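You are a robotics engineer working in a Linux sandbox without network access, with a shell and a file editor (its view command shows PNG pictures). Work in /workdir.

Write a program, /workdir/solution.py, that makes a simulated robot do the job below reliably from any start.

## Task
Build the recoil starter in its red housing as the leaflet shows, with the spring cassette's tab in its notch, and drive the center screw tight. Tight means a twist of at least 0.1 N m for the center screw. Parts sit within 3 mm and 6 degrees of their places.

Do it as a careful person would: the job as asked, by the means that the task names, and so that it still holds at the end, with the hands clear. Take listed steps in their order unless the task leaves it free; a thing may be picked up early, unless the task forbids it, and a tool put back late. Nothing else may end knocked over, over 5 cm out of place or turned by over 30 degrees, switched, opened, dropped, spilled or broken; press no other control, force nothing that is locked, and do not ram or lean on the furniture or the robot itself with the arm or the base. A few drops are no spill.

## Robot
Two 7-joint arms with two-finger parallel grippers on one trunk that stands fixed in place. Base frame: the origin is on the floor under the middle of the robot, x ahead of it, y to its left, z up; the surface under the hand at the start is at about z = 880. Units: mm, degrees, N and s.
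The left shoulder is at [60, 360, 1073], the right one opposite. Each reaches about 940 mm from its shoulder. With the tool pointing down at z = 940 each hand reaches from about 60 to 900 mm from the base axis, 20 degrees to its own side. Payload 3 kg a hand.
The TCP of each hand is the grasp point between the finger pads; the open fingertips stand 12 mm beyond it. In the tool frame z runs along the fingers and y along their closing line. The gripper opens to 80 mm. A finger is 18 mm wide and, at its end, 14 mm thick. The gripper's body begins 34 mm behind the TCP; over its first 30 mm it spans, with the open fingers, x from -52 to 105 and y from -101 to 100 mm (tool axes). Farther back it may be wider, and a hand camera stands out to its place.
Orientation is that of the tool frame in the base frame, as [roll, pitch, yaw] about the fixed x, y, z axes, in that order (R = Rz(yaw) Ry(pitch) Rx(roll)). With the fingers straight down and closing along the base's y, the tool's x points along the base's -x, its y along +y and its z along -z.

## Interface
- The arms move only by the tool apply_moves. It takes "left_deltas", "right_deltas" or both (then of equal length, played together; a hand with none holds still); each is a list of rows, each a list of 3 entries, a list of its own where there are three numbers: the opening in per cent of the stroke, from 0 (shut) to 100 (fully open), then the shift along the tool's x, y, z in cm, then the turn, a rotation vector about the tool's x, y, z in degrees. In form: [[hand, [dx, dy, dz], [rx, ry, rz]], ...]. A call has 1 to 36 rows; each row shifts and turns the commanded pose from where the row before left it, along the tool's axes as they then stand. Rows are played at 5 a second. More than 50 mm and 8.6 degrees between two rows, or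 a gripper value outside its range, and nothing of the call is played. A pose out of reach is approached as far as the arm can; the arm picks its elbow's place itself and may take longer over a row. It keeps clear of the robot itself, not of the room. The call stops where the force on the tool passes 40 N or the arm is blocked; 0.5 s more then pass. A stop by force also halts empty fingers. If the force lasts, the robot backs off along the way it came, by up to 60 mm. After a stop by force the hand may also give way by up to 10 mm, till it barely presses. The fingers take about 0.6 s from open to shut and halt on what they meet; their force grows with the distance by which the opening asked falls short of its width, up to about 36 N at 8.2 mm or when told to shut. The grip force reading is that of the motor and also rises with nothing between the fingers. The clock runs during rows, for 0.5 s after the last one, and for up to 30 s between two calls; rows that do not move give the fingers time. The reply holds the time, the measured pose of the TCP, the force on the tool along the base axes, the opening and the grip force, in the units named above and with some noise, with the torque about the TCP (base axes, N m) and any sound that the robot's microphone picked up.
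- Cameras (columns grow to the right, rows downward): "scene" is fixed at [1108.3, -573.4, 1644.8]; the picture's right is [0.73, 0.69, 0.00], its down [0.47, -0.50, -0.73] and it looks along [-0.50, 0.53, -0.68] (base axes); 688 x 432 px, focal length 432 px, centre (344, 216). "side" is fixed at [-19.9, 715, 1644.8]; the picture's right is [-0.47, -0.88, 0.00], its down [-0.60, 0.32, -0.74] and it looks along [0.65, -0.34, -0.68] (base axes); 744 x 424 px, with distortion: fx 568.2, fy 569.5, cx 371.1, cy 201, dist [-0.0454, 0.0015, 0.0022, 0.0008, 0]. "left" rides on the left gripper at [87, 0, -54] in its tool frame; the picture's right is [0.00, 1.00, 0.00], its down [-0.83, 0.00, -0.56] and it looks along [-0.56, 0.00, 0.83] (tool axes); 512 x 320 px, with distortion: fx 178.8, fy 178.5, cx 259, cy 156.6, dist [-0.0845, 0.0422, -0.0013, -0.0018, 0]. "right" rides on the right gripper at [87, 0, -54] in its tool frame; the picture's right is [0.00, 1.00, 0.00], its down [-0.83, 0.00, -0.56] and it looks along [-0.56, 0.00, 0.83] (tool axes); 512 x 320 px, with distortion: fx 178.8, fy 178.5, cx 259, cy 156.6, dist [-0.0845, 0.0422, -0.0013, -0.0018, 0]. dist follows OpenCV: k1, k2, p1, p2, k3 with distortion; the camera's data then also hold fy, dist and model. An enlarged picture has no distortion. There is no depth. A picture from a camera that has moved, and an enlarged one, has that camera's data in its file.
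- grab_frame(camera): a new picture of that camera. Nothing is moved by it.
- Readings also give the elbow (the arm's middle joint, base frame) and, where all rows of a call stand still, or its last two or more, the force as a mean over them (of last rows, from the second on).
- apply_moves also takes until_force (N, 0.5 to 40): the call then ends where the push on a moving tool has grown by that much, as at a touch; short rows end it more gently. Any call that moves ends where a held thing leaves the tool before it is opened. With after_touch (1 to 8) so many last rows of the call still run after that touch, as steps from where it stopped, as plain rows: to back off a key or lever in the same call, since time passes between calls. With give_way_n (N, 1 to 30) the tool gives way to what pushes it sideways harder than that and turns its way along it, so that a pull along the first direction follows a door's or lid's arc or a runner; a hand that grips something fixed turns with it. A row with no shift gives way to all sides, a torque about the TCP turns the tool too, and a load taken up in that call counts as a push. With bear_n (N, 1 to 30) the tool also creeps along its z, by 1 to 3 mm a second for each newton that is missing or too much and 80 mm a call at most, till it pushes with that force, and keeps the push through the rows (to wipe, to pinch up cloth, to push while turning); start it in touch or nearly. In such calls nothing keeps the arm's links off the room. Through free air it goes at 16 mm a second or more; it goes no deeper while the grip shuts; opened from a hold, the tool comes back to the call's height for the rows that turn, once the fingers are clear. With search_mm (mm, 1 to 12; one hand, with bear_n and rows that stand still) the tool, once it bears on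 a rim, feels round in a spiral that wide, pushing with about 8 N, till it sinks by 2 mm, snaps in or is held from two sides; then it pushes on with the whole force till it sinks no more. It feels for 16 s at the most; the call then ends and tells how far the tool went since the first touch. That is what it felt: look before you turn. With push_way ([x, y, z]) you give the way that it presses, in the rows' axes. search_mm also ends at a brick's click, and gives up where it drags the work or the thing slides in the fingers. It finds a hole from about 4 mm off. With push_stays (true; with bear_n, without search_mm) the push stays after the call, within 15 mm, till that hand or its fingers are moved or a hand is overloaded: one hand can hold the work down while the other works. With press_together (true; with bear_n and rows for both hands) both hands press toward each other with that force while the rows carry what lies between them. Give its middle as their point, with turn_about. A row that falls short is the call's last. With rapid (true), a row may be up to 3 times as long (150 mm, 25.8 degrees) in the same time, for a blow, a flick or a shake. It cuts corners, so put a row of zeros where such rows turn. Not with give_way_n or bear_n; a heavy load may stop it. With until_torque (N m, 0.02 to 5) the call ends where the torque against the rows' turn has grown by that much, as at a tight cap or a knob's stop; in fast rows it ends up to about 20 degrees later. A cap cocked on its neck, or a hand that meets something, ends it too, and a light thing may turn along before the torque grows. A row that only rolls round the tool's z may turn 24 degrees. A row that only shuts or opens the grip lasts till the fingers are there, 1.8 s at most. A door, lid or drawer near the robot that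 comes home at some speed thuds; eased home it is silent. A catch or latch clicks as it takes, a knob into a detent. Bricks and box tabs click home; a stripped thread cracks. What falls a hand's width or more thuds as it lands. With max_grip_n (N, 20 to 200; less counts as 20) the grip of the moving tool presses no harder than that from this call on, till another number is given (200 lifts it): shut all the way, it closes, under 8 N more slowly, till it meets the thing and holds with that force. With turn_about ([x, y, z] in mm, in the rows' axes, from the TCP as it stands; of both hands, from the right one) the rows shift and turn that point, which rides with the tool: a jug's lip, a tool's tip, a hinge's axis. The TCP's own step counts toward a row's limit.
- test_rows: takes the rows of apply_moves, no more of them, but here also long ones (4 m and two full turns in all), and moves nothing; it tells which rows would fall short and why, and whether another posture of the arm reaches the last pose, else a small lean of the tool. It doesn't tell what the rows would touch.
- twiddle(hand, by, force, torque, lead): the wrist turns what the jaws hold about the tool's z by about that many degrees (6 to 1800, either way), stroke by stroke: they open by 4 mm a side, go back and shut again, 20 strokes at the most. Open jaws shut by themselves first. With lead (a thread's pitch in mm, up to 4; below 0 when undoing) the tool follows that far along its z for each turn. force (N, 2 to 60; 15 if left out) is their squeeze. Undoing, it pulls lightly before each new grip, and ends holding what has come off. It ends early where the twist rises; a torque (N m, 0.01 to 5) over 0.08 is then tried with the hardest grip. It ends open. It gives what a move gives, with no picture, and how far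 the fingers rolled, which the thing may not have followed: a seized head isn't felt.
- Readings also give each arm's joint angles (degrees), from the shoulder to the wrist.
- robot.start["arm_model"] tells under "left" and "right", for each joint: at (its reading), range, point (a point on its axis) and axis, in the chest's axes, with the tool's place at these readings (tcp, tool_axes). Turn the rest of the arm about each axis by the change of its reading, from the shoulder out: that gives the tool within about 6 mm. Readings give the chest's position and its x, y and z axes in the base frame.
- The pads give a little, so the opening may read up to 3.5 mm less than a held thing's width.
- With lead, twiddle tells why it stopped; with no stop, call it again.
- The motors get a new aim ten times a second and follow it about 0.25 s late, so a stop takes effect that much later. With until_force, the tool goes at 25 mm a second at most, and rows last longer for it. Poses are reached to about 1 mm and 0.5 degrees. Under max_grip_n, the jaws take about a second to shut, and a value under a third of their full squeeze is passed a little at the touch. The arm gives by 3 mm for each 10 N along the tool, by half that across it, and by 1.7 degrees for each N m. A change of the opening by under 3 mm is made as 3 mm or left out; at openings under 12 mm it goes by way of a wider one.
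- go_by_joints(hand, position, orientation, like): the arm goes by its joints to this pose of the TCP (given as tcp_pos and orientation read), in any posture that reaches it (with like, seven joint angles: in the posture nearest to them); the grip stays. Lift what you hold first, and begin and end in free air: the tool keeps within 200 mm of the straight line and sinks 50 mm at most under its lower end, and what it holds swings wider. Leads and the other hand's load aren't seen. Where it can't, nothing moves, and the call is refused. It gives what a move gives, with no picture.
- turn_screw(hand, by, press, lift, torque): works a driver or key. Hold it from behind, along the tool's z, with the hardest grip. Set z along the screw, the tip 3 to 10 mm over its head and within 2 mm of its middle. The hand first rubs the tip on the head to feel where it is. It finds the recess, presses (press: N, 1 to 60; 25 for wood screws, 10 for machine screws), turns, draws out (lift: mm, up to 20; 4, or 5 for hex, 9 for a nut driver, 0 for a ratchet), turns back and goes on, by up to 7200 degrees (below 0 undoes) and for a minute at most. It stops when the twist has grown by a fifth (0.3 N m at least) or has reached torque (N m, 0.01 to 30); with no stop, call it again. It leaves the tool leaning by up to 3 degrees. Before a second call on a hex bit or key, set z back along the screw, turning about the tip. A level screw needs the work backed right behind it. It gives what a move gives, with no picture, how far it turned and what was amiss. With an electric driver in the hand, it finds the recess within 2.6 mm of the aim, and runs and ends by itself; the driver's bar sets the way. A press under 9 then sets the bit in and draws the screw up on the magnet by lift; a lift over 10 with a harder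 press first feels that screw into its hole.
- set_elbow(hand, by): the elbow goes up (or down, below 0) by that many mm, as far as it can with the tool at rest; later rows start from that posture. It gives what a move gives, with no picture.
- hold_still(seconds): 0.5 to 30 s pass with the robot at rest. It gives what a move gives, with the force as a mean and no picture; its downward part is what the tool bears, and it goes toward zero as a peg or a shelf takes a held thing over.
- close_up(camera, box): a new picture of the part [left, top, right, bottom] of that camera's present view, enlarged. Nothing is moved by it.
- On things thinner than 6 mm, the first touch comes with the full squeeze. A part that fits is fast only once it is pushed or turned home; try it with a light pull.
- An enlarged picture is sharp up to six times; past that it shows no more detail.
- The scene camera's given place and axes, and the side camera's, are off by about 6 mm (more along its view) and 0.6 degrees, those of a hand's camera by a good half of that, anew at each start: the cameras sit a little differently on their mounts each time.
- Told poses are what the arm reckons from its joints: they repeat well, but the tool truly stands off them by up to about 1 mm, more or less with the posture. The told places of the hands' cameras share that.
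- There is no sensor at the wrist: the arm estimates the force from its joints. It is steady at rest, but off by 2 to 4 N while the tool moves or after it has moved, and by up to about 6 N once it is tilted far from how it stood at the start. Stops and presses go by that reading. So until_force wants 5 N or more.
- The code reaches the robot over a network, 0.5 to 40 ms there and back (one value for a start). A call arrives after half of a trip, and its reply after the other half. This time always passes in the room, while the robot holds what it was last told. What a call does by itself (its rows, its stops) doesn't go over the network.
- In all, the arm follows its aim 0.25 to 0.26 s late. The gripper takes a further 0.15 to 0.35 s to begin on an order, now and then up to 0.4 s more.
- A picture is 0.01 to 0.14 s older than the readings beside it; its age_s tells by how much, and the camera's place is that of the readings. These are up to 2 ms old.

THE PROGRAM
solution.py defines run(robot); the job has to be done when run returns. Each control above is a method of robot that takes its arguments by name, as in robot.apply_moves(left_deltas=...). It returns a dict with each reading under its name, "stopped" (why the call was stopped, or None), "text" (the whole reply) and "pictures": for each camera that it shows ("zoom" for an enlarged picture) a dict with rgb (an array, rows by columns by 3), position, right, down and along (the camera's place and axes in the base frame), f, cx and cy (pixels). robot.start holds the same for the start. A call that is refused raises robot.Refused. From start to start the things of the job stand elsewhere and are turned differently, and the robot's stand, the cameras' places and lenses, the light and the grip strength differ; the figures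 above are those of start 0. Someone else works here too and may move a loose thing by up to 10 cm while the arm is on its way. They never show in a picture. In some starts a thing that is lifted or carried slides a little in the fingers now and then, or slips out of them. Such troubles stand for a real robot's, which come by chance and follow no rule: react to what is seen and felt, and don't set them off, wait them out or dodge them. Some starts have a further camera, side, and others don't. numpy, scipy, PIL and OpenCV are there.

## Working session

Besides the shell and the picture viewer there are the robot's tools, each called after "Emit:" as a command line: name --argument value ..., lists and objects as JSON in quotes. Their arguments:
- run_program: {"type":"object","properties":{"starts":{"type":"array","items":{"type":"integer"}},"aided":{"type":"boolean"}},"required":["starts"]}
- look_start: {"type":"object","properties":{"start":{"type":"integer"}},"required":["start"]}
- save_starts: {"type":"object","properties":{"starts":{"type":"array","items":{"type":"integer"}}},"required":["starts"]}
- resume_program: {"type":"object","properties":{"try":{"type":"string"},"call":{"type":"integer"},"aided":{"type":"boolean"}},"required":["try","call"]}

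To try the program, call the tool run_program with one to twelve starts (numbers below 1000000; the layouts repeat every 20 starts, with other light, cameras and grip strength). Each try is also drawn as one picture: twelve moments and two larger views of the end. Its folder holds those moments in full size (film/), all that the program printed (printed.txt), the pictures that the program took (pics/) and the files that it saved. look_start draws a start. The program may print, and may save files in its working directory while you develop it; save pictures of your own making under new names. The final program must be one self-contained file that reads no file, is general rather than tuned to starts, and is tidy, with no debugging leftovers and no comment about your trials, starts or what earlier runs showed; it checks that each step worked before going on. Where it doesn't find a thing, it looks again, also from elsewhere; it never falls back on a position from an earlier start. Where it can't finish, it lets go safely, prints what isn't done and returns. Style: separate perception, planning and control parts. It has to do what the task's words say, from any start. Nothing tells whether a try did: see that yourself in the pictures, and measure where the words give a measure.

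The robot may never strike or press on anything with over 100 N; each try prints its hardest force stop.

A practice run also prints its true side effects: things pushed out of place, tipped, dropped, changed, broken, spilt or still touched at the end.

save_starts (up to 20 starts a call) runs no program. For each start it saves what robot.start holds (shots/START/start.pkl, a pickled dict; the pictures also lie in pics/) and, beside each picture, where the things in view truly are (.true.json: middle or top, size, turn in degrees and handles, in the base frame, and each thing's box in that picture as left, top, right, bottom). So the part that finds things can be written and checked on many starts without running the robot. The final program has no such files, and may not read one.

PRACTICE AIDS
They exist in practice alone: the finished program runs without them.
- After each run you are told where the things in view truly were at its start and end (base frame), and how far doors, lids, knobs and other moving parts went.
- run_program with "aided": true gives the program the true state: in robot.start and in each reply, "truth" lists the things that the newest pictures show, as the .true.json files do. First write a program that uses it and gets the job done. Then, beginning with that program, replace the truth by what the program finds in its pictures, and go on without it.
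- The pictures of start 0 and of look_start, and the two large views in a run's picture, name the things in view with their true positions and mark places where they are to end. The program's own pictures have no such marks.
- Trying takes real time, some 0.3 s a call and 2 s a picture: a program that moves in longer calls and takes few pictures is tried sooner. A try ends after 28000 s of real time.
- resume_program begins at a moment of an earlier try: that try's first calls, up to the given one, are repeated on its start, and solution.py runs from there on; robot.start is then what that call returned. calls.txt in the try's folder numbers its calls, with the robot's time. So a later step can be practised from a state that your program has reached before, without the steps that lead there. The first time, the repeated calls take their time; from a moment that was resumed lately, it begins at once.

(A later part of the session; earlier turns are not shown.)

Emit:
run_program --starts '[151,152,153,154,155,156,157,158,159,160,161,162]'

```text
start 151: the program ran to its end; ended at 918 s after 570 calls; force stops 0; side effects: none; picture: runs/068_start151/film.png
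truly, at the start (base frame, mm): spring cassette middle [785.0, 268.0, 894.0], turned -35.0 degrees; rope reel middle [768.0, 162.0, 902.0], turned -70.0 degrees; starter pawl middle [772.0, -172.0, 902.0], turned -90.0 degrees; starter pawl middle [772.0, -220.0, 902.0], turned -90.0 degrees; friction collar middle [838.0, -210.0, 894.0], turned -90.0 degrees; friction plate middle [840.0, -300.0, 894.0], turned -90.0 degrees; center screw middle [768.0, -270.0, 902.0], turned -90.0 degrees; cross screwdriver middle [694.0, -248.0, 904.0], turned -90.0 degrees; starter housing middle [777.0, -1.0, 915.0], turned -90.0 degrees; starter job board middle [768.0, -20.0, 903.0], turned -90.0 degrees
truly, at the end (base frame, mm): spring cassette middle [764.0, -20.0, 899.0], turned -90.0 degrees; rope reel middle [769.0, -20.0, 917.0], turned -91.0 degrees; starter pawl middle [767.0, -1.0, 927.0], turned 89.0 degrees; starter pawl middle [771.0, -39.0, 927.0], turned -91.0 degrees; friction collar middle [768.0, -20.0, 932.0], turned -2.0 degrees; friction plate middle [768.0, -20.0, 943.0], turned -91.0 degrees; center screw middle [768.0, -20.0, 943.0], turned -134.0 degrees; cross screwdriver middle [693.0, -248.0, 904.0], turned -90.0 degrees; starter leaflet middle [706.0, 621.0, 1013.0], turned -73.0 degrees; maple block middle [770.0, -590.0, 915.0], turned 100.0 degrees; starter job board middle [769.0, -20.0, 903.0], turned -90.0 degrees; starter housing middle [777.0, -1.0, 915.0], turned -90.0 degrees
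truly, parts that move: measuring drawer slides from 0 (shut) to 352 (open) mm: 0 at the start, 0 to 0 on the way, 0 at the end; spanners drawer slides from 0 (shut) to 352 (open) mm: 0 at the start, 0 to 0 on the way, 0 at the end; tire inflator pressure dial turns from 0 (shut) to 120 (open) degrees: 0 at the start, 0 to 0 on the way, 0 at the end; tire inflator start button slides from 0 (shut) to 4 (open) mm: -0 at the start, -0 to -0 on the way, -0 at the end; locks drawer slides from 0 (shut) to 352 (open) mm: 0 at the start, 0 to 0 on the way, 0 at the end
[211 296s] Trying again: the pawl slipped out of the fingers.
[254 360s] Trying again: the pawl slipped out of the fingers.
[569 914s] The starter is built and its screw is tight.

start 152: the program ran to its end; ended at 808 s after 474 calls; force stops 0; side effects: none; picture: runs/068_start152/film.png
truly, at the start (base frame, mm): spring cassette middle [785.0, 268.0, 894.0], turned -35.0 degrees; rope reel middle [768.0, 162.0, 902.0], turned -70.0 degrees; starter pawl middle [772.0, -172.0, 902.0], turned -90.0 degrees; starter pawl middle [772.0, -220.0, 902.0], turned -90.0 degrees; friction collar middle [838.0, -210.0, 894.0], turned -90.0 degrees; friction plate middle [840.0, -300.0, 894.0], turned -90.0 degrees; cross screwdriver middle [694.0, -248.0, 904.0], turned -90.0 degrees; starter housing middle [777.0, -1.0, 915.0], turned -90.0 degrees; starter job board middle [768.0, -20.0, 903.0], turned -90.0 degrees; tire inflator pressure dial middle [922.0, 5.0, 940.0], turned to 0.0 degrees (shut 0.0, open 120.0)
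truly, at the end (base frame, mm): spring cassette middle [764.0, -20.0, 899.0], turned -90.0 degrees; rope reel middle [769.0, -20.0, 917.0], turned -91.0 degrees; starter pawl middle [767.0, -2.0, 927.0], turned 90.0 degrees; starter pawl middle [770.0, -40.0, 927.0], turned -92.0 degrees; friction collar middle [768.0, -20.0, 932.0], turned 0.0 degrees; friction plate middle [768.0, -20.0, 943.0], turned -92.0 degrees; cross screwdriver middle [693.0, -248.0, 904.0], turned -91.0 degrees; starter leaflet middle [698.0, 594.0, 1013.0], turned -66.0 degrees; maple block middle [770.0, -590.0, 915.0], turned 100.0 degrees; starter job board middle [768.0, -20.0, 903.0], turned -90.0 degrees; starter housing middle [777.0, -1.0, 915.0], turned -90.0 degrees
truly, parts that move: tire inflator pressure dial turns from 0 (shut) to 120 (open) degrees: 0 at the start, 0 to 0 on the way, 0 at the end; measuring drawer slides from 0 (shut) to 352 (open) mm: 0 at the start, 0 to 0 on the way, 0 at the end; spanners drawer slides from 0 (shut) to 352 (open) mm: 0 at the start, 0 to 0 on the way, 0 at the end; tire inflator start button slides from 0 (shut) to 4 (open) mm: -0 at the start, -0 to -0 on the way, -0 at the end; locks drawer slides from 0 (shut) to 352 (open) mm: 0 at the start, 0 to 0 on the way, 0 at the end
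[72 103s] Trying again: the spring cassette is no longer where it was.
[473 804s] The starter is built and its screw is tight.

start 153: the program ran to its end; ended at 896 s after 497 calls; force stops 0; side effects: none; picture: runs/068_start153/film.png
truly, at the start (base frame, mm): spring cassette middle [785.0, 268.0, 894.0], turned -35.0 degrees; rope reel middle [768.0, 162.0, 902.0], turned -70.0 degrees; starter pawl middle [772.0, -172.0, 902.0], turned -90.0 degrees; starter pawl middle [772.0, -220.0, 902.0], turned -90.0 degrees; friction collar middle [838.0, -210.0, 894.0], turned -90.0 degrees; friction plate middle [840.0, -300.0, 894.0], turned -90.0 degrees; cross screwdriver middle [694.0, -248.0, 904.0], turned -90.0 degrees; starter job board middle [768.0, -20.0, 903.0], turned -90.0 degrees; starter housing middle [777.0, -1.0, 915.0], turned -90.0 degrees; tire inflator air chuck middle [990.0, -130.0, 1022.0], turned -90.0 degrees
truly, at the end (base frame, mm): spring cassette middle [764.0, -20.0, 899.0], turned -91.0 degrees; rope reel middle [768.0, -20.0, 917.0], turned -91.0 degrees; starter pawl middle [766.0, -2.0, 927.0], turned 92.0 degrees; starter pawl middle [770.0, -39.0, 927.0], turned -91.0 degrees; friction collar middle [768.0, -19.0, 932.0], turned -120.0 degrees; friction plate middle [769.0, -19.0, 943.0], turned -93.0 degrees; cross screwdriver middle [697.0, -248.0, 904.0], turned -90.0 degrees; starter leaflet middle [688.0, 592.0, 1013.0], turned -67.0 degrees; maple block middle [770.0, -590.0, 915.0], turned 100.0 degrees; starter job board middle [769.0, -20.0, 903.0], turned -90.0 degrees; starter housing middle [778.0, -1.0, 915.0], turned -90.0 degrees
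truly, parts that move: measuring drawer slides from 0 (shut) to 352 (open) mm: 0 at the start, 0 to 0 on the way, 0 at the end; spanners drawer slides from 0 (shut) to 352 (open) mm: 0 at the start, 0 to 0 on the way, 0 at the end; tire inflator pressure dial turns from 0 (shut) to 120 (open) degrees: 0 at the start, 0 to 0 on the way, 0 at the end; tire inflator start button slides from 0 (shut) to 4 (open) mm: -0 at the start, -0 to -0 on the way, -0 at the end; locks drawer slides from 0 (shut) to 352 (open) mm: 0 at the start, 0 to 0 on the way, 0 at the end; bronze bushing slides from 0 (shut) to 17 (open) mm: 0 at the start, 0 to 0 on the way, 0 at the end
[66 94s] Trying again: the spring cassette is no longer where it was.
[496 889s] The starter is built and its screw is tight.

start 154: the program ran to its end; ended at 740 s after 420 calls; force stops 0; side effects: none; picture: runs/068_start154/film.png
truly, at the start (base frame, mm): spring cassette middle [785.0, 268.0, 894.0], turned -35.0 degrees; rope reel middle [768.0, 162.0, 902.0], turned -70.0 degrees; starter pawl middle [772.0, -172.0, 902.0], turned -90.0 degrees; starter pawl middle [772.0, -220.0, 902.0], turned -90.0 degrees; friction collar middle [838.0, -210.0, 894.0], turned -90.0 degrees; friction plate middle [840.0, -300.0, 894.0], turned -90.0 degrees; center screw middle [768.0, -270.0, 902.0], turned -90.0 degrees; starter housing middle [777.0, -1.0, 915.0], turned -90.0 degrees; starter job board middle [768.0, -20.0, 903.0], turned -90.0 degrees; cross screwdriver middle [694.0, -248.0, 904.0], turned -90.0 degrees; tire inflator pressure dial middle [922.0, 5.0, 940.0], turned to 0.0 degrees (shut 0.0, open 120.0); maple block middle [770.0, -590.0, 915.0], turned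 100.0 degrees; tire inflator start button middle [929.0, -50.0, 928.0], slid to -0.0 (shut 0.0, open 4.0); tire inflator middle [988.0, -50.0, 961.0], turned -90.0 degrees
truly, at the end (base frame, mm): spring cassette middle [764.0, -21.0, 899.0], turned -91.0 degrees; rope reel middle [768.0, -21.0, 917.0], turned -91.0 degrees; starter pawl middle [766.0, -2.0, 927.0], turned 91.0 degrees; starter pawl middle [771.0, -39.0, 927.0], turned -91.0 degrees; friction collar middle [769.0, -21.0, 932.0], turned -120.0 degrees; friction plate middle [769.0, -21.0, 943.0], turned -92.0 degrees; center screw middle [769.0, -20.0, 943.0], turned -146.0 degrees; cross screwdriver middle [696.0, -249.0, 904.0], turned -90.0 degrees; starter leaflet middle [680.0, 594.0, 1013.0], turned -77.0 degrees; maple block middle [770.0, -590.0, 915.0], turned 100.0 degrees; starter job board middle [769.0, -20.0, 903.0], turned -90.0 degrees; starter housing middle [778.0, -1.0, 915.0], turned -90.0 degrees
truly, parts that move: tire inflator pressure dial turns from 0 (shut) to 120 (open) degrees: 0 at the start, 0 to 0 on the way, 0 at the end; tire inflator start button slides from 0 (shut) to 4 (open) mm: -0 at the start, -0 to -0 on the way, -0 at the end; measuring drawer slides from 0 (shut) to 352 (open) mm: 0 at the start, 0 to 0 on the way, 0 at the end; spanners drawer slides from 0 (shut) to 352 (open) mm: 0 at the start, 0 to 0 on the way, 0 at the end; locks drawer slides from 0 (shut) to 352 (open) mm: 0 at the start, 0 to 0 on the way, 0 at the end
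[419 736s] The starter is built and its screw is tight.

start 155: the program ran to its end; ended at 745 s after 446 calls; force stops 0; side effects: none; picture: runs/068_start155/film.png
truly, at the start (base frame, mm): spring cassette middle [785.0, 268.0, 894.0], turned -35.0 degrees; rope reel middle [768.0, 162.0, 902.0], turned -70.0 degrees; starter pawl middle [772.0, -172.0, 902.0], turned -90.0 degrees; starter pawl middle [772.0, -220.0, 902.0], turned -90.0 degrees; friction collar middle [838.0, -210.0, 894.0], turned -90.0 degrees; friction plate middle [840.0, -300.0, 894.0], turned -90.0 degrees; cross screwdriver middle [694.0, -248.0, 904.0], turned -90.0 degrees; starter housing middle [777.0, -1.0, 915.0], turned -90.0 degrees; starter job board middle [768.0, -20.0, 903.0], turned -90.0 degrees; starter leaflet middle [696.0, 600.0, 1013.0], turned -67.0 degrees
truly, at the end (base frame, mm): spring cassette middle [763.0, -20.0, 899.0], turned -90.0 degrees; rope reel middle [768.0, -20.0, 917.0], turned -92.0 degrees; starter pawl middle [770.0, -38.0, 927.0], turned -91.0 degrees; starter pawl middle [766.0, 0.0, 927.0], turned 90.0 degrees; friction collar middle [768.0, -20.0, 932.0], turned -135.0 degrees; friction plate middle [768.0, -20.0, 943.0], turned -91.0 degrees; cross screwdriver middle [692.0, -248.0, 904.0], turned -91.0 degrees; starter leaflet middle [696.0, 600.0, 1013.0], turned -67.0 degrees; maple block middle [770.0, -590.0, 915.0], turned 100.0 degrees; starter job board middle [768.0, -20.0, 903.0], turned -90.0 degrees; starter housing middle [777.0, -1.0, 915.0], turned -90.0 degrees
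truly, parts that move: measuring drawer slides from 0 (shut) to 352 (open) mm: 0 at the start, 0 to 0 on the way, 0 at the end; spanners drawer slides from 0 (shut) to 352 (open) mm: 0 at the start, 0 to 0 on the way, 0 at the end; tire inflator pressure dial turns from 0 (shut) to 120 (open) degrees: 0 at the start, 0 to 0 on the way, 0 at the end; tire inflator start button slides from 0 (shut) to 4 (open) mm: -0 at the start, -0 to -0 on the way, -0 at the end; locks drawer slides from 0 (shut) to 352 (open) mm: 0 at the start, 0 to 0 on the way, 0 at the end; bronze bushing slides from 0 (shut) to 17 (open) mm: 0 at the start, 0 to 0 on the way, 0 at the end
[445 741s] The starter is built and its screw is tight.

start 156: the program ran to its end; ended at 2188 s after 1094 calls; force stops 0; side effects: none; picture: runs/068_start156/film.png
truly, at the start (base frame, mm): spring cassette middle [785.0, 268.0, 894.0], turned -35.0 degrees; rope reel middle [768.0, 162.0, 902.0], turned -70.0 degrees; starter pawl middle [772.0, -172.0, 902.0], turned -90.0 degrees; starter pawl middle [772.0, -220.0, 902.0], turned -90.0 degrees; friction collar middle [838.0, -210.0, 894.0], turned -90.0 degrees; friction plate middle [840.0, -300.0, 894.0], turned -90.0 degrees; center screw middle [768.0, -270.0, 902.0], turned -90.0 degrees; cross screwdriver middle [694.0, -248.0, 904.0], turned -90.0 degrees; starter housing middle [777.0, -1.0, 915.0], turned -90.0 degrees; starter job board middle [768.0, -20.0, 903.0], turned -90.0 degrees; tire inflator pressure dial middle [922.0, 5.0, 940.0], turned to 0.0 degrees (shut 0.0, open 120.0); tire inflator start button middle [929.0, -50.0, 928.0], slid to -0.0 (shut 0.0, open 4.0); maple block middle [770.0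, -590.0, 915.0], turned 100.0 degrees; ball pressurizer cap middle [1100.0, 220.0, 1107.0], turned 90.0 degrees; tennis ball middle [1100.0, 220.0, 1059.0], turned -170.0 degrees
truly, at the end (base frame, mm): spring cassette middle [764.0, -20.0, 899.0], turned -90.0 degrees; rope reel middle [769.0, -20.0, 917.0], turned -90.0 degrees; starter pawl middle [767.0, -2.0, 927.0], turned 91.0 degrees; starter pawl middle [772.0, -40.0, 927.0], turned -91.0 degrees; friction collar middle [769.0, -21.0, 932.0], turned 1.0 degrees; friction plate middle [768.0, -20.0, 943.0], turned -90.0 degrees; center screw middle [768.0, -270.0, 902.0], turned -90.0 degrees; cross screwdriver middle [694.0, -248.0, 904.0], turned -90.0 degrees; starter leaflet middle [662.0, 635.0, 1013.0], turned -70.0 degrees; maple block middle [770.0, -590.0, 915.0], turned 100.0 degrees; starter job board middle [768.0, -20.0, 903.0], turned -90.0 degrees; starter housing middle [777.0, -1.0, 915.0], turned -90.0 degrees
truly, parts that move: tire inflator pressure dial turns from 0 (shut) to 120 (open) degrees: 0 at the start, 0 to 0 on the way, 0 at the end; tire inflator start button slides from 0 (shut) to 4 (open) mm: -0 at the start, -0 to -0 on the way, -0 at the end; measuring drawer slides from 0 (shut) to 352 (open) mm: 0 at the start, 0 to 0 on the way, 0 at the end; locks drawer slides from 0 (shut) to 352 (open) mm: 0 at the start, 0 to 0 on the way, 0 at the end
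[458 761s] Trying again: the center screw has fallen in beside the reel.
[610 1106s] Trying again: the center screw has fallen in beside the reel.
[763 1444s] Trying again: the center screw has fallen in beside the reel.
[967 1901s] Trying again: the center screw has fallen in beside the reel.
[1093 2180s] Stopped: too much went wrong, and now the center screw has fallen in beside the reel. Not done: fit the center screw, run the screw in, drive the screw tight, put the screwdriver back.

start 157: the program ran to its end; ended at 769 s after 451 calls; force stops 0; side effects: none; picture: runs/068_start157/film.png
truly, at the start (base frame, mm): spring cassette middle [785.0, 268.0, 894.0], turned -35.0 degrees; rope reel middle [768.0, 162.0, 902.0], turned -70.0 degrees; starter pawl middle [772.0, -172.0, 902.0], turned -90.0 degrees; starter pawl middle [772.0, -220.0, 902.0], turned -90.0 degrees; friction collar middle [838.0, -210.0, 894.0], turned -90.0 degrees; friction plate middle [840.0, -300.0, 894.0], turned -90.0 degrees; cross screwdriver middle [694.0, -248.0, 904.0], turned -90.0 degrees; starter housing middle [777.0, -1.0, 915.0], turned -90.0 degrees; starter job board middle [768.0, -20.0, 903.0], turned -90.0 degrees; maple block middle [770.0, -590.0, 915.0], turned 100.0 degrees
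truly, at the end (base frame, mm): spring cassette middle [764.0, -20.0, 899.0], turned -90.0 degrees; rope reel middle [767.0, -20.0, 917.0], turned -90.0 degrees; starter pawl middle [770.0, -39.0, 927.0], turned -90.0 degrees; starter pawl middle [765.0, -1.0, 927.0], turned 90.0 degrees; friction collar middle [768.0, -20.0, 932.0], turned -119.0 degrees; friction plate middle [768.0, -20.0, 943.0], turned -92.0 degrees; cross screwdriver middle [692.0, -248.0, 904.0], turned -91.0 degrees; starter leaflet middle [662.0, 607.0, 1013.0], turned -55.0 degrees; maple block middle [770.0, -590.0, 915.0], turned 100.0 degrees; starter job board middle [768.0, -20.0, 903.0], turned -90.0 degrees; starter housing middle [777.0, -1.0, 915.0], turned -90.0 degrees
truly, parts that move: measuring drawer slides from 0 (shut) to 352 (open) mm: 0 at the start, 0 to 0 on the way, 0 at the end; spanners drawer slides from 0 (shut) to 352 (open) mm: 0 at the start, 0 to 0 on the way, 0 at the end; tire inflator pressure dial turns from 0 (shut) to 120 (open) degrees: 0 at the start, 0 to 0 on the way, 0 at the end; tire inflator start button slides from 0 (shut) to 4 (open) mm: -0 at the start, -0 to -0 on the way, -0 at the end; locks drawer slides from 0 (shut) to 352 (open) mm: 0 at the start, 0 to 0 on the way, 0 at the end; bronze bushing slides from 0 (shut) to 17 (open) mm: 0 at the start, 0 to 0 on the way, 0 at the end
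[450 766s] The starter is built and its screw is tight.

start 158: the program ran to its end; ended at 721 s after 420 calls; force stops 0; side effects: none; picture: runs/068_start158/film.png
truly, at the start (base frame, mm): spring cassette middle [785.0, 268.0, 894.0], turned -35.0 degrees; rope reel middle [768.0, 162.0, 902.0], turned -70.0 degrees; starter pawl middle [772.0, -172.0, 902.0], turned -90.0 degrees; starter pawl middle [772.0, -220.0, 902.0], turned -90.0 degrees; friction collar middle [838.0, -210.0, 894.0], turned -90.0 degrees; friction plate middle [840.0, -300.0, 894.0], turned -90.0 degrees; center screw middle [768.0, -270.0, 902.0], turned -90.0 degrees; cross screwdriver middle [694.0, -248.0, 904.0], turned -90.0 degrees; starter housing middle [777.0, -1.0, 915.0], turned -90.0 degrees; starter leaflet middle [672.0, 592.0, 1013.0], turned -56.0 degrees; starter job board middle [768.0, -20.0, 903.0], turned -90.0 degrees; tire inflator pressure dial middle [922.0, 5.0, 940.0], turned to 0.0 degrees (shut 0.0, open 120.0)
truly, at the end (base frame, mm): spring cassette middle [764.0, -20.0, 899.0], turned -91.0 degrees; rope reel middle [769.0, -20.0, 917.0], turned -91.0 degrees; starter pawl middle [767.0, -1.0, 927.0], turned 90.0 degrees; starter pawl middle [771.0, -39.0, 927.0], turned -91.0 degrees; friction collar middle [769.0, -20.0, 932.0], turned 0.0 degrees; friction plate middle [768.0, -20.0, 943.0], turned -85.0 degrees; center screw middle [768.0, -20.0, 943.0], turned -146.0 degrees; cross screwdriver middle [697.0, -234.0, 904.0], turned -93.0 degrees; starter leaflet middle [672.0, 592.0, 1013.0], turned -56.0 degrees; maple block middle [770.0, -590.0, 915.0], turned 100.0 degrees; starter job board middle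 [768.0, -20.0, 903.0], turned -90.0 degrees; starter housing middle [777.0, -1.0, 915.0], turned -90.0 degrees
truly, parts that move: tire inflator pressure dial turns from 0 (shut) to 120 (open) degrees: 0 at the start, 0 to 0 on the way, 0 at the end; measuring drawer slides from 0 (shut) to 352 (open) mm: 0 at the start, 0 to 0 on the way, 0 at the end; spanners drawer slides from 0 (shut) to 352 (open) mm: 0 at the start, 0 to 0 on the way, 0 at the end; tire inflator start button slides from 0 (shut) to 4 (open) mm: -0 at the start, -0 to -0 on the way, -0 at the end; locks drawer slides from 0 (shut) to 352 (open) mm: 0 at the start, 0 to 0 on the way, 0 at the end
[418 716s] The starter is built and its screw is tight.

start 159: the program ran to its end; ended at 969 s after 521 calls; force stops 0; side effects: none; picture: runs/068_start159/film.png
truly, at the start (base frame, mm): spring cassette middle [785.0, 268.0, 894.0], turned -35.0 degrees; rope reel middle [768.0, 162.0, 902.0], turned -70.0 degrees; starter pawl middle [772.0, -172.0, 902.0], turned -90.0 degrees; starter pawl middle [772.0, -220.0, 902.0], turned -90.0 degrees; friction collar middle [838.0, -210.0, 894.0], turned -90.0 degrees; friction plate middle [840.0, -300.0, 894.0], turned -90.0 degrees; cross screwdriver middle [694.0, -248.0, 904.0], turned -90.0 degrees; starter housing middle [777.0, -1.0, 915.0], turned -90.0 degrees; starter job board middle [768.0, -20.0, 903.0], turned -90.0 degrees; tire inflator pressure dial middle [922.0, 5.0, 940.0], turned to 0.0 degrees (shut 0.0, open 120.0)
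truly, at the end (base frame, mm): spring cassette middle [763.0, -20.0, 899.0], turned -90.0 degrees; rope reel middle [768.0, -20.0, 917.0], turned -90.0 degrees; starter pawl middle [765.0, -1.0, 927.0], turned 91.0 degrees; starter pawl middle [769.0, -39.0, 927.0], turned -91.0 degrees; friction collar middle [768.0, -20.0, 932.0], turned 0.0 degrees; friction plate middle [768.0, -20.0, 943.0], turned -91.0 degrees; cross screwdriver middle [693.0, -248.0, 904.0], turned -90.0 degrees; starter leaflet middle [712.0, 639.0, 1013.0], turned -66.0 degrees; maple block middle [770.0, -590.0, 915.0], turned 100.0 degrees; starter job board middle [768.0, -20.0, 903.0], turned -90.0 degrees; starter housing middle [777.0, -1.0, 915.0], turned -90.0 degrees
truly, parts that move: tire inflator pressure dial turns from 0 (shut) to 120 (open) degrees: 0 at the start, 0 to 0 on the way, 0 at the end; measuring drawer slides from 0 (shut) to 352 (open) mm: 0 at the start, 0 to 0 on the way, 0 at the end; spanners drawer slides from 0 (shut) to 352 (open) mm: 0 at the start, 0 to 0 on the way, 0 at the end; locks drawer slides from 0 (shut) to 352 (open) mm: 0 at the start, 0 to 0 on the way, 0 at the end; tire inflator start button slides from 0 (shut) to 4 (open) mm: -0 at the start, -0 to -0 on the way, -0 at the end; bronze bushing slides from 0 (shut) to 17 (open) mm: 0 at the start, 0 to 0 on the way, 0 at the end
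[69 102s] Trying again: the spring cassette is no longer where it was.
[520 965s] The starter is built and its screw is tight.

start 160: the program ran to its end; ended at 793 s after 471 calls; force stops 0; side effects: none; picture: runs/068_start160/film.png
truly, at the start (base frame, mm): spring cassette middle [785.0, 268.0, 894.0], turned -35.0 degrees; rope reel middle [768.0, 162.0, 902.0], turned -70.0 degrees; starter pawl middle [772.0, -172.0, 902.0], turned -90.0 degrees; starter pawl middle [772.0, -220.0, 902.0], turned -90.0 degrees; friction collar middle [838.0, -210.0, 894.0], turned -90.0 degrees; friction plate middle [840.0, -300.0, 894.0], turned -90.0 degrees; center screw middle [768.0, -270.0, 902.0], turned -90.0 degrees; cross screwdriver middle [694.0, -248.0, 904.0], turned -90.0 degrees; starter housing middle [777.0, -1.0, 915.0], turned -90.0 degrees; starter job board middle [768.0, -20.0, 903.0], turned -90.0 degrees
truly, at the end (base frame, mm): spring cassette middle [764.0, -20.0, 899.0], turned -91.0 degrees; rope reel middle [768.0, -20.0, 917.0], turned -91.0 degrees; starter pawl middle [766.0, -1.0, 927.0], turned 90.0 degrees; starter pawl middle [770.0, -39.0, 927.0], turned -92.0 degrees; friction collar middle [768.0, -20.0, 932.0], turned -121.0 degrees; friction plate middle [769.0, -20.0, 943.0], turned -92.0 degrees; center screw middle [769.0, -20.0, 943.0], turned -163.0 degrees; cross screwdriver middle [696.0, -249.0, 904.0], turned -90.0 degrees; starter leaflet middle [650.0, 643.0, 1013.0], turned -66.0 degrees; maple block middle [770.0, -590.0, 915.0], turned 100.0 degrees; starter job board middle [769.0, -20.0, 903.0], turned -90.0 degrees; starter housing middle [778.0, -1.0, 915.0], turned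 -90.0 degrees; measuring drawer middle [579.0, 480.0, 670.0], slid to 0.0 (shut 0.0, open 352.0)
truly, parts that move: measuring drawer slides from 0 (shut) to 352 (open) mm: 0 at the start, 0 to 0 on the way, 0 at the end; spanners drawer slides from 0 (shut) to 352 (open) mm: 0 at the start, 0 to 0 on the way, 0 at the end; tire inflator pressure dial turns from 0 (shut) to 120 (open) degrees: 0 at the start, 0 to 0 on the way, 0 at the end; tire inflator start button slides from 0 (shut) to 4 (open) mm: -0 at the start, -0 to -0 on the way, -0 at the end; locks drawer slides from 0 (shut) to 352 (open) mm: 0 at the start, 0 to 0 on the way, 0 at the end
[470 789s] The starter is built and its screw is tight.

start 161: the program ran to its end; ended at 740 s after 441 calls; force stops 0; side effects: none; picture: runs/068_start161/film.png
truly, at the start (base frame, mm): spring cassette middle [785.0, 268.0, 894.0], turned -35.0 degrees; rope reel middle [768.0, 162.0, 902.0], turned -70.0 degrees; starter pawl middle [772.0, -172.0, 902.0], turned -90.0 degrees; starter pawl middle [772.0, -220.0, 902.0], turned -90.0 degrees; friction collar middle [838.0, -210.0, 894.0], turned -90.0 degrees; friction plate middle [840.0, -300.0, 894.0], turned -90.0 degrees; cross screwdriver middle [694.0, -248.0, 904.0], turned -90.0 degrees; starter housing middle [777.0, -1.0, 915.0], turned -90.0 degrees; starter job board middle [768.0, -20.0, 903.0], turned -90.0 degrees; maple block middle [770.0, -590.0, 915.0], turned 100.0 degrees
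truly, at the end (base frame, mm): spring cassette middle [764.0, -19.0, 899.0], turned -90.0 degrees; rope reel middle [769.0, -20.0, 917.0], turned -90.0 degrees; starter pawl middle [767.0, -2.0, 927.0], turned 90.0 degrees; starter pawl middle [771.0, -40.0, 927.0], turned -90.0 degrees; friction collar middle [769.0, -20.0, 932.0], turned -120.0 degrees; friction plate middle [768.0, -20.0, 943.0], turned -84.0 degrees; cross screwdriver middle [695.0, -248.0, 904.0], turned -89.0 degrees; starter leaflet middle [717.0, 588.0, 1013.0], turned -71.0 degrees; maple block middle [770.0, -590.0, 915.0], turned 100.0 degrees; starter job board middle [769.0, -20.0, 903.0], turned -90.0 degrees; starter housing middle [778.0, -1.0, 915.0], turned -90.0 degrees
truly, parts that move: measuring drawer slides from 0 (shut) to 352 (open) mm: 0 at the start, 0 to 0 on the way, 0 at the end; spanners drawer slides from 0 (shut) to 352 (open) mm: 0 at the start, 0 to 0 on the way, 0 at the end; tire inflator pressure dial turns from 0 (shut) to 120 (open) degrees: 0 at the start, 0 to 0 on the way, 0 at the end; tire inflator start button slides from 0 (shut) to 4 (open) mm: -0 at the start, -0 to -0 on the way, -0 at the end; locks drawer slides from 0 (shut) to 352 (open) mm: 0 at the start, 0 to 0 on the way, 0 at the end; bronze bushing slides from 0 (shut) to 17 (open) mm: 0 at the start, 0 to 0 on the way, 0 at the end
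[440 736s] The starter is built and its screw is tight.

start 162: the program ran to its end; ended at 792 s after 476 calls; force stops 0; side effects: none; picture: runs/068_start162/film.png
truly, at the start (base frame, mm): spring cassette middle [785.0, 268.0, 894.0], turned -35.0 degrees; rope reel middle [768.0, 162.0, 902.0], turned -70.0 degrees; starter pawl middle [772.0, -172.0, 902.0], turned -90.0 degrees; starter pawl middle [772.0, -220.0, 902.0], turned -90.0 degrees; friction collar middle [838.0, -210.0, 894.0], turned -90.0 degrees; friction plate middle [840.0, -300.0, 894.0], turned -90.0 degrees; center screw middle [768.0, -270.0, 902.0], turned -90.0 degrees; cross screwdriver middle [694.0, -248.0, 904.0], turned -90.0 degrees
truly, at the end (base frame, mm): spring cassette middle [764.0, -20.0, 899.0], turned -91.0 degrees; rope reel middle [768.0, -20.0, 917.0], turned -91.0 degrees; starter pawl middle [770.0, -38.0, 927.0], turned -90.0 degrees; starter pawl middle [766.0, 0.0, 927.0], turned 89.0 degrees; friction collar middle [768.0, -20.0, 932.0], turned -1.0 degrees; friction plate middle [768.0, -20.0, 943.0], turned -92.0 degrees; center screw middle [768.0, -20.0, 943.0], turned -157.0 degrees; cross screwdriver middle [693.0, -250.0, 904.0], turned -90.0 degrees; starter leaflet middle [719.0, 631.0, 1013.0], turned -70.0 degrees; maple block middle [770.0, -590.0, 915.0], turned 100.0 degrees; starter job board middle [768.0, -20.0, 903.0], turned -90.0 degrees; starter housing middle [777.0, -1.0, 915.0], turned -90.0 degrees
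truly, parts that move: measuring drawer slides from 0 (shut) to 352 (open) mm: 0 at the start, 0 to 0 on the way, 0 at the end; spanners drawer slides from 0 (shut) to 352 (open) mm: 0 at the start, 0 to 0 on the way, 0 at the end; tire inflator pressure dial turns from 0 (shut) to 120 (open) degrees: 0 at the start, 0 to 0 on the way, 0 at the end; tire inflator start button slides from 0 (shut) to 4 (open) mm: -0 at the start, -0 to -0 on the way, -0 at the end; locks drawer slides from 0 (shut) to 352 (open) mm: 0 at the start, 0 to 0 on the way, 0 at the end
[475 788s] The starter is built and its screw is tight.
```

```bash
cd /workdir; ls runs | tail -30; wc -l runs/068_start156/events.txt; head -c 9000 runs/068_start156/events.txt
```

```text
066_start11
066_start12
066_start13
066_start14
066_start2
066_start9
067_start139
067_start140
067_start141
067_start142
067_start143
067_start144
067_start145
067_start146
067_start147
067_start148
067_start149
067_start150
068_start151
068_start152
068_start153
068_start154
068_start155
068_start156
068_start157
068_start158
068_start159
068_start160
068_start161
068_start162
339 runs/068_start156/events.txt
[6 5s] calibrate sup 0.77 [179.5 175.  173.5] [0.4, 0.6, 4.4, -0.1, -0.3, -0.1] 0.6s
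[12 10s] calibrate sup 0.87 [233.5 226.5 222. ] [-0.0, 4.4, -2.5, 0.3, 0.1, -0.0] 0.6s
[12 10s]   guess housing scene [([781.0, -18.0, 879.0], 0, 0.44), ([-549.0, 865.0, 878.0], 0, 0.17), ([230.0, 803.0, 864.0], 0, 0.16)] 0.4s
[14 15s]   guess housing 0 [([768.0, -20.0, 888.0], 0, 0.55)] 0.2s
[18 18s]   #0 identify housing examine sup 0.74 [768.6, -20.9, 888.9, -0.1, 0.1, -0.1] d [   0.1   -0.4    0.6   -0.2   -0.1 -149.8] 1.1s
[24 32s]   guess screwdriver 3 [] 0.0s
[24 32s]   guess screwdriver 4 [([693.0, -350.0, 889.0], 87, 0.66), ([680.0, -36.0, 889.0], 87, 0.39)] 0.2s
[28 35s]   #1 identify screwdriver examine sup 0.73 [692.5, -349.6, 895.1, -67.8, -66.7, -71.3] d [-0.8  0.4  6.5  0.  -0.  -0.3] 0.5s
[28 35s]   guess rope reel 3 [([768.0, 162.0, 890.0], 0, 0.69)] 0.1s
[28 35s]   guess rope reel 4 [([866.0, 66.0, 926.0], 0, 0.12)] 0.1s
[33 43s]   #2 identify rope reel examine sup 0.69 [768.2, 161.4, 889.4, 0.1, 0.0, -159.3] d [-0.1 -0.5 -0.2  0.  -0.  -4.5] 0.7s
[33 43s]   guess spring cassette 3 [([788.0, 272.0, 890.0], 0, 0.73), ([667.0, 242.0, 900.0], 0, 0.2), ([682.0, 179.0, 882.0], 0, 0.18)] 0.3s
[33 43s]   guess spring cassette 4 [([756.0, -259.0, 919.0], 0, 0.2), ([773.0, -202.0, 885.0], 0, 0.15)] 0.1s
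[37 49s]   #3 identify spring cassette examine sup 0.68 [788.2, 272.1, 889.5, -0.0, 0.0, 55.0] d [-0.   0.1 -0.5 -0.   0.  -1.2] 0.8s
[37 49s]   guess friction plate 3 [([1022.0, 421.0, 876.0], 0, 0.32), ([934.0, 36.0, 898.0], 0, 0.3)] 0.1s
[37 49s]   guess friction plate 4 [([845.0, -304.0, 882.0], 0, 0.69), ([958.0, -131.0, 876.0], 0, 0.27), ([715.0, -347.0, 874.0], 0, 0.16)] 0.4s
[42 58s]   #4 identify friction plate examine sup 0.70 [840.6, -301.4, 888.6, -0.1, -0.0, 0.0] d [ -4.5   2.3   6.9  -0.1  -0.1 -31.2] 1.2s
[42 58s]   guess pawl 3 [([916.0, 382.0, 876.0], 0, 0.43), ([973.0, 412.0, 898.0], 0, 0.41), ([908.0, 420.0, 876.0], 0, 0.39)] 0.4s
[42 58s]   guess pawl 4 [([761.0, -174.0, 906.0], 0, 0.62), ([764.0, -221.0, 898.0], 0, 0.58), ([940.0, -67.0, 885.0], 0, 0.44)] 1.0s
[46 64s]   #5 identify pawl examine sup 0.78 [762.9, -173.1, 902.2, -0.0, 0.0, -0.4] d [ 1.6  1.3 -3.4 -0.   0.   1.5] 0.6s
[46 64s]   guess pawl 3 [([916.0, 382.0, 876.0], 0, 0.43), ([973.0, 412.0, 898.0], 0, 0.41), ([908.0, 420.0, 876.0], 0, 0.39)] 0.4s
[46 64s]   guess pawl 4 [([764.0, -221.0, 898.0], 0, 0.58), ([940.0, -67.0, 885.0], 0, 0.44), ([962.0, -148.0, 875.0], 0, 0.42)] 1.0s
[50 70s]   #6 identify pawl examine sup 0.76 [762.4, -221.4, 902.2, -0.0, 0.0, -0.4] d [-2.1 -0.4  3.8 -0.   0.  -0.2] 0.6s
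[50 70s]   guess friction collar 3 [([952.0, 420.0, 873.0], 0, 0.31), ([681.0, 172.0, 913.0], 0, 0.28), ([683.0, 203.0, 883.0], 0, 0.27)] 0.4s
[50 70s]   guess friction collar 4 [([842.0, -211.0, 885.0], 0, 0.66), ([772.0, -273.0, 882.0], 0, 0.3), ([769.0, -168.0, 897.0], 0, 0.18)] 0.8s
[54 75s]   #7 identify friction collar examine sup 0.52 [838.1, -211.2, 889.5, 0.1, 0.0, 0.0] d [-3.9  0.2  5.   0.1  0.  16.8] 0.9s
[58 80s]   #8 identify friction collar examine sup 0.12 [762.2, -273.2, 899.8, -0.0, -0.0, 0.0] d [-9.9  0.3 17.9 -0.  -0.   4.6] 1.0s
[58 80s]   guess center screw 3 [([680.0, 240.0, 871.0], 0, 0.65), ([809.0, 49.0, 899.0], 0, 0.64), ([936.0, 408.0, 882.0], 0, 0.58)] 0.3s
[58 80s]   guess center screw 4 [([771.0, -165.0, 908.0], 0, 0.3), ([748.0, -280.0, 910.0], 0, 0.29), ([768.0, -196.0, 914.0], 0, 0.22)] 0.3s
[63 88s]   #9 identify center screw examine sup 0.09 [680.8, 239.9, 872.0, 0.0, -0.0, -0.0] d [ 1.  -0.3  1.3  0.  -0.   1.8] 0.7s
[67 92s]   #10 identify center screw examine sup 0.37 [810.6, 47.8, 895.4, 0.0, -0.0, -0.0] d [ 2.  -1.6 -3.8  0.  -0.  16.7] 0.7s
[71 97s]   #11 identify center screw examine sup 0.15 [680.0, 174.6, 872.5, -0.0, -0.0, 0.0] d [-7.4 16.   2.7 -0.  -0.  23.7] 0.7s
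[75 102s]   #12 identify spring cassette examine sup 0.69 [788.4, 271.8, 889.7, 0.0, -0.1, 54.8] d [ 0.2 -0.3  0.2  0.1 -0.1 -0.1] 0.9s
[75 102s] DELIVERY spring cassette ('left', 56, [-0.8, 0.0, 17.5, 0.0, 175.0, -0.0], 'cost', 10.4, 'goal', [768.6, -20.8, 893.9, -0.1, 0.1, -0.1], 'twist', np.float64(29.0)) 2.8s
[78 109s]   #13 track spring cassette close_on sup 0.80 [788.1, 272.6, 889.6, -0.2, 0.1, 54.5] d [-0.3  0.7 -0.1 -0.2  0.1 -0.3] 0.2s
[84 115s]     settled [ 0.1  0.3 -1. ] [-0.2  0.  -0.1]
[87 119s]     grip 55.2 27.5
[88 121s] TAKEN spring cassette left [10. 40. -4. 82. -2. 56. 63.] tilt 0.0
[92 126s]   #14 track spring cassette measure_fit sup 0.81 [767.0, -21.1, 948.3, -0.8, 0.1, -0.1] d [-0.8 -0.3 -0.1 -0.3 -0.2  0.2] 0.4s
[92 126s]   #15 track housing refit_base sup 0.93 [768.6, -19.9, 889.2, -0.0, -0.0, -0.1] d [ 0.   0.9  0.3 -0.  -0.  -0. ] 0.5s
[95 129s]     settled [-0.1 -0.2  0.1] [-0.2 -0.1  0.1]
[96 137s]    ! apply_moves ["stopped in row 36 (left hand): the force on the tool changed by as much as was asked; the commanded pose now lies on the row's lin"]
[97 138s] INSERTED spring cassette [ 0.2 -0.2  0.4] [-0.5, 1.9, 2.8]
[105 149s]   #16 track housing align sup 0.95 [769.6, -20.2, 888.2, -0.3, 0.1, -0.1] d [ 1.  -0.3 -1.  -0.3  0.1  0. ] 0.6s
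[108 152s]   #17 track housing align sup 0.94 [768.8, -20.9, 888.9, -0.1, 0.2, -0.0] d [ 0.2 -1.  -0.3 -0.1  0.3  0.1] 0.6s
[108 152s]   #18 track spring cassette inspect sup 0.90 [769.0, -20.0, 894.4, 0.2, -0.3, -0.3] d [ 0.2  0.1 -0.3  0.4 -0.6  0.2] 0.6s
[108 152s] SITS spring cassette True [0.4, -0.0, 0.2, 0.2, -0.3, -0.2]
[113 162s]   #19 identify rope reel examine sup 0.69 [768.1, 161.9, 889.7, 0.0, 0.0, -159.4] d [-0.   0.5  0.3 -0.   0.  -0.2] 0.8s
[113 162s] DELIVERY rope reel ('left', 57.8, [0.7, -0.2, 28.5, -177.6, 23.4, 7.8], 'cost', 3.2, 'goal', [768.6, -19.9, 904.2, -0.1, 0.0, 179.9], 'twist', np.float64(13.0)) 1.9s
[116 167s]   #20 track rope reel close_on sup 0.91 [768.1, 162.3, 889.3, 0.3, -0.1, -159.2] d [ 0.   0.4 -0.5 -0.  -0.2  0.3] 0.2s
[122 173s]     settled [ 0.1 -0.   0.2] [-0.2 -0.  -0.2]
[125 178s]     grip 55.8 27.0
[126 179s] TAKEN rope reel left [12. 38.  5. 84. -6. 53. 25.] tilt 0.0
[130 183s]   #21 track rope reel measure_fit sup 0.82 [768.1, -19.4, 949.2, 1.3, -0.3, -179.9] d [ 0.  -0.1 -0.1 -0.2 -0.7  0.2] 0.3s
[130 183s]   #22 track housing refit_base sup 0.90 [768.7, -20.1, 889.2, -0.1, -0.1, 0.1] d [ 0.1 -0.2 -0.1 -0.1 -0.1  0.2] 0.5s
[136 190s]     settled [0.1 0.5 0.3] [-0.  -0.  -0.1]
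[137 194s]    ! apply_moves ["stopped in row 20 (left hand): the force on the tool changed by as much as was asked; the commanded pose now lies on the row's lin"]
[138 196s]    ! apply_moves ["stopped in row 5 (left hand): the force on the tool changed by as much as was asked; the commanded pose now lies on the row's line"]
[141 198s]   #23 track rope reel measure_fit sup 0.82 [769.2, -20.1, 949.3, 0.1, 0.0, -179.8] d [0.4 0.4 0.2 0.1 0.  0.2] 0.4s
[141 198s]   #24 track housing refit_base sup 0.93 [769.0, -20.0, 889.3, -0.1, -0.1, 0.2] d [ 0.2  0.1  0.2 -0.1 -0.1  0. ] 0.5s
[145 202s]     settled [ 0.1 -0.2  0.3] [0.1 0.  0.1]
[146 207s]    ! apply_moves ["stopped in row 18 (left hand): the force on the tool changed by as much as was asked; the commanded pose now lies on the row's lin"]
[147 208s]    ! apply_moves ["stopped in row 5 (left hand): the force on the tool changed by as much as was asked; the commanded pose now lies on the row's line"]
[150 210s]   #25 track rope reel measure_fit sup 0.79 [770.1, -20.4, 947.5, 0.1, -0.2, -179.8] d [-0.3 -0.2 -0.1 -0.1  0.  -0.1] 0.3s
[150 210s]   #26 track housing refit_base sup 0.91 [769.0, -20.3, 889.3, -0.1, -0.1, 0.0] d [ 0.  -0.3  0.  -0.1 -0.1 -0.2] 0.5s
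[156 216s]     settled [ 0.4  0.4 -0.4] [-0.  -0.   0.2]
[157 223s]    ! apply_moves ["stopped in row 29 (left hand): the force on the tool changed by as much as was asked; the commanded pose now lies on the row's lin"]
[158 224s] INSERTED rope reel [-0.3  0.2  0.2] [-2.0, 0.5, 1.1]
[165 234s]   #27 track housing align sup 0.94 [769.7, -20.5, 888.7, -0.3, -0.0, -0.1] d [ 0.8 -0.2 -0.6 -0.2  0.1 -0.1] 0.6s
[168 237s]   #28 track housing align sup 0.91 [769.0, -21.1, 888.9, -0.1, 0.2, -0.1] d [ 0.1 -0.7 -0.4 -0.   0.3 -0.1] 0.5s
[168 237s]   #29 track rope reel inspect sup 0.91 [768.7, -20.0, 904.4, -0.4, 0.1, 179.2] d [ 0.   0.2 -0.1  0.1  0.  -0.5] 0.5s
[168 237s] SITS rope reel True [0.3, -0.3, 0.0, 0.0, 0.1, -0.8]
[172 243s]   #30 identify friction collar examine sup 0.59 [838.5, -210.7, 889.2, 0.0, 0.0, 0.0] d [ 0.4  0.4 -0.3 -0.   0.   0. ] 0.9s
[172 243s] DELIVERY friction collar ('right', 22.9, [0.0, 0.0, 14.5, 0.0, 180.0, 0.0], 'cost', 2.5, 'goal', [768.9, -20.3, 927.3, -0.1, 0.0, 90.0], 'twist', np.float64(-64.0)) 1.6s
[175 248s]   #31 track friction collar close_on sup 0.80 [838.7, -211.0, 888.5, -0.0, 0.2, 0.0] d [ 0.1 -0.3 -0.7 -0.1  0.2  0. ] 0.1s
[180 253s]     settled [ 0.1  0.2 -0.1] [ 0.1 -0.1 -0.2]
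[183 258s]     grip 22.4 16.0
[184 259s] TAKEN friction collar right [14. 60. -6. 48.  5. 73.  9.] tilt 0.0
[188 265s]   #32 track friction collar measure_
```

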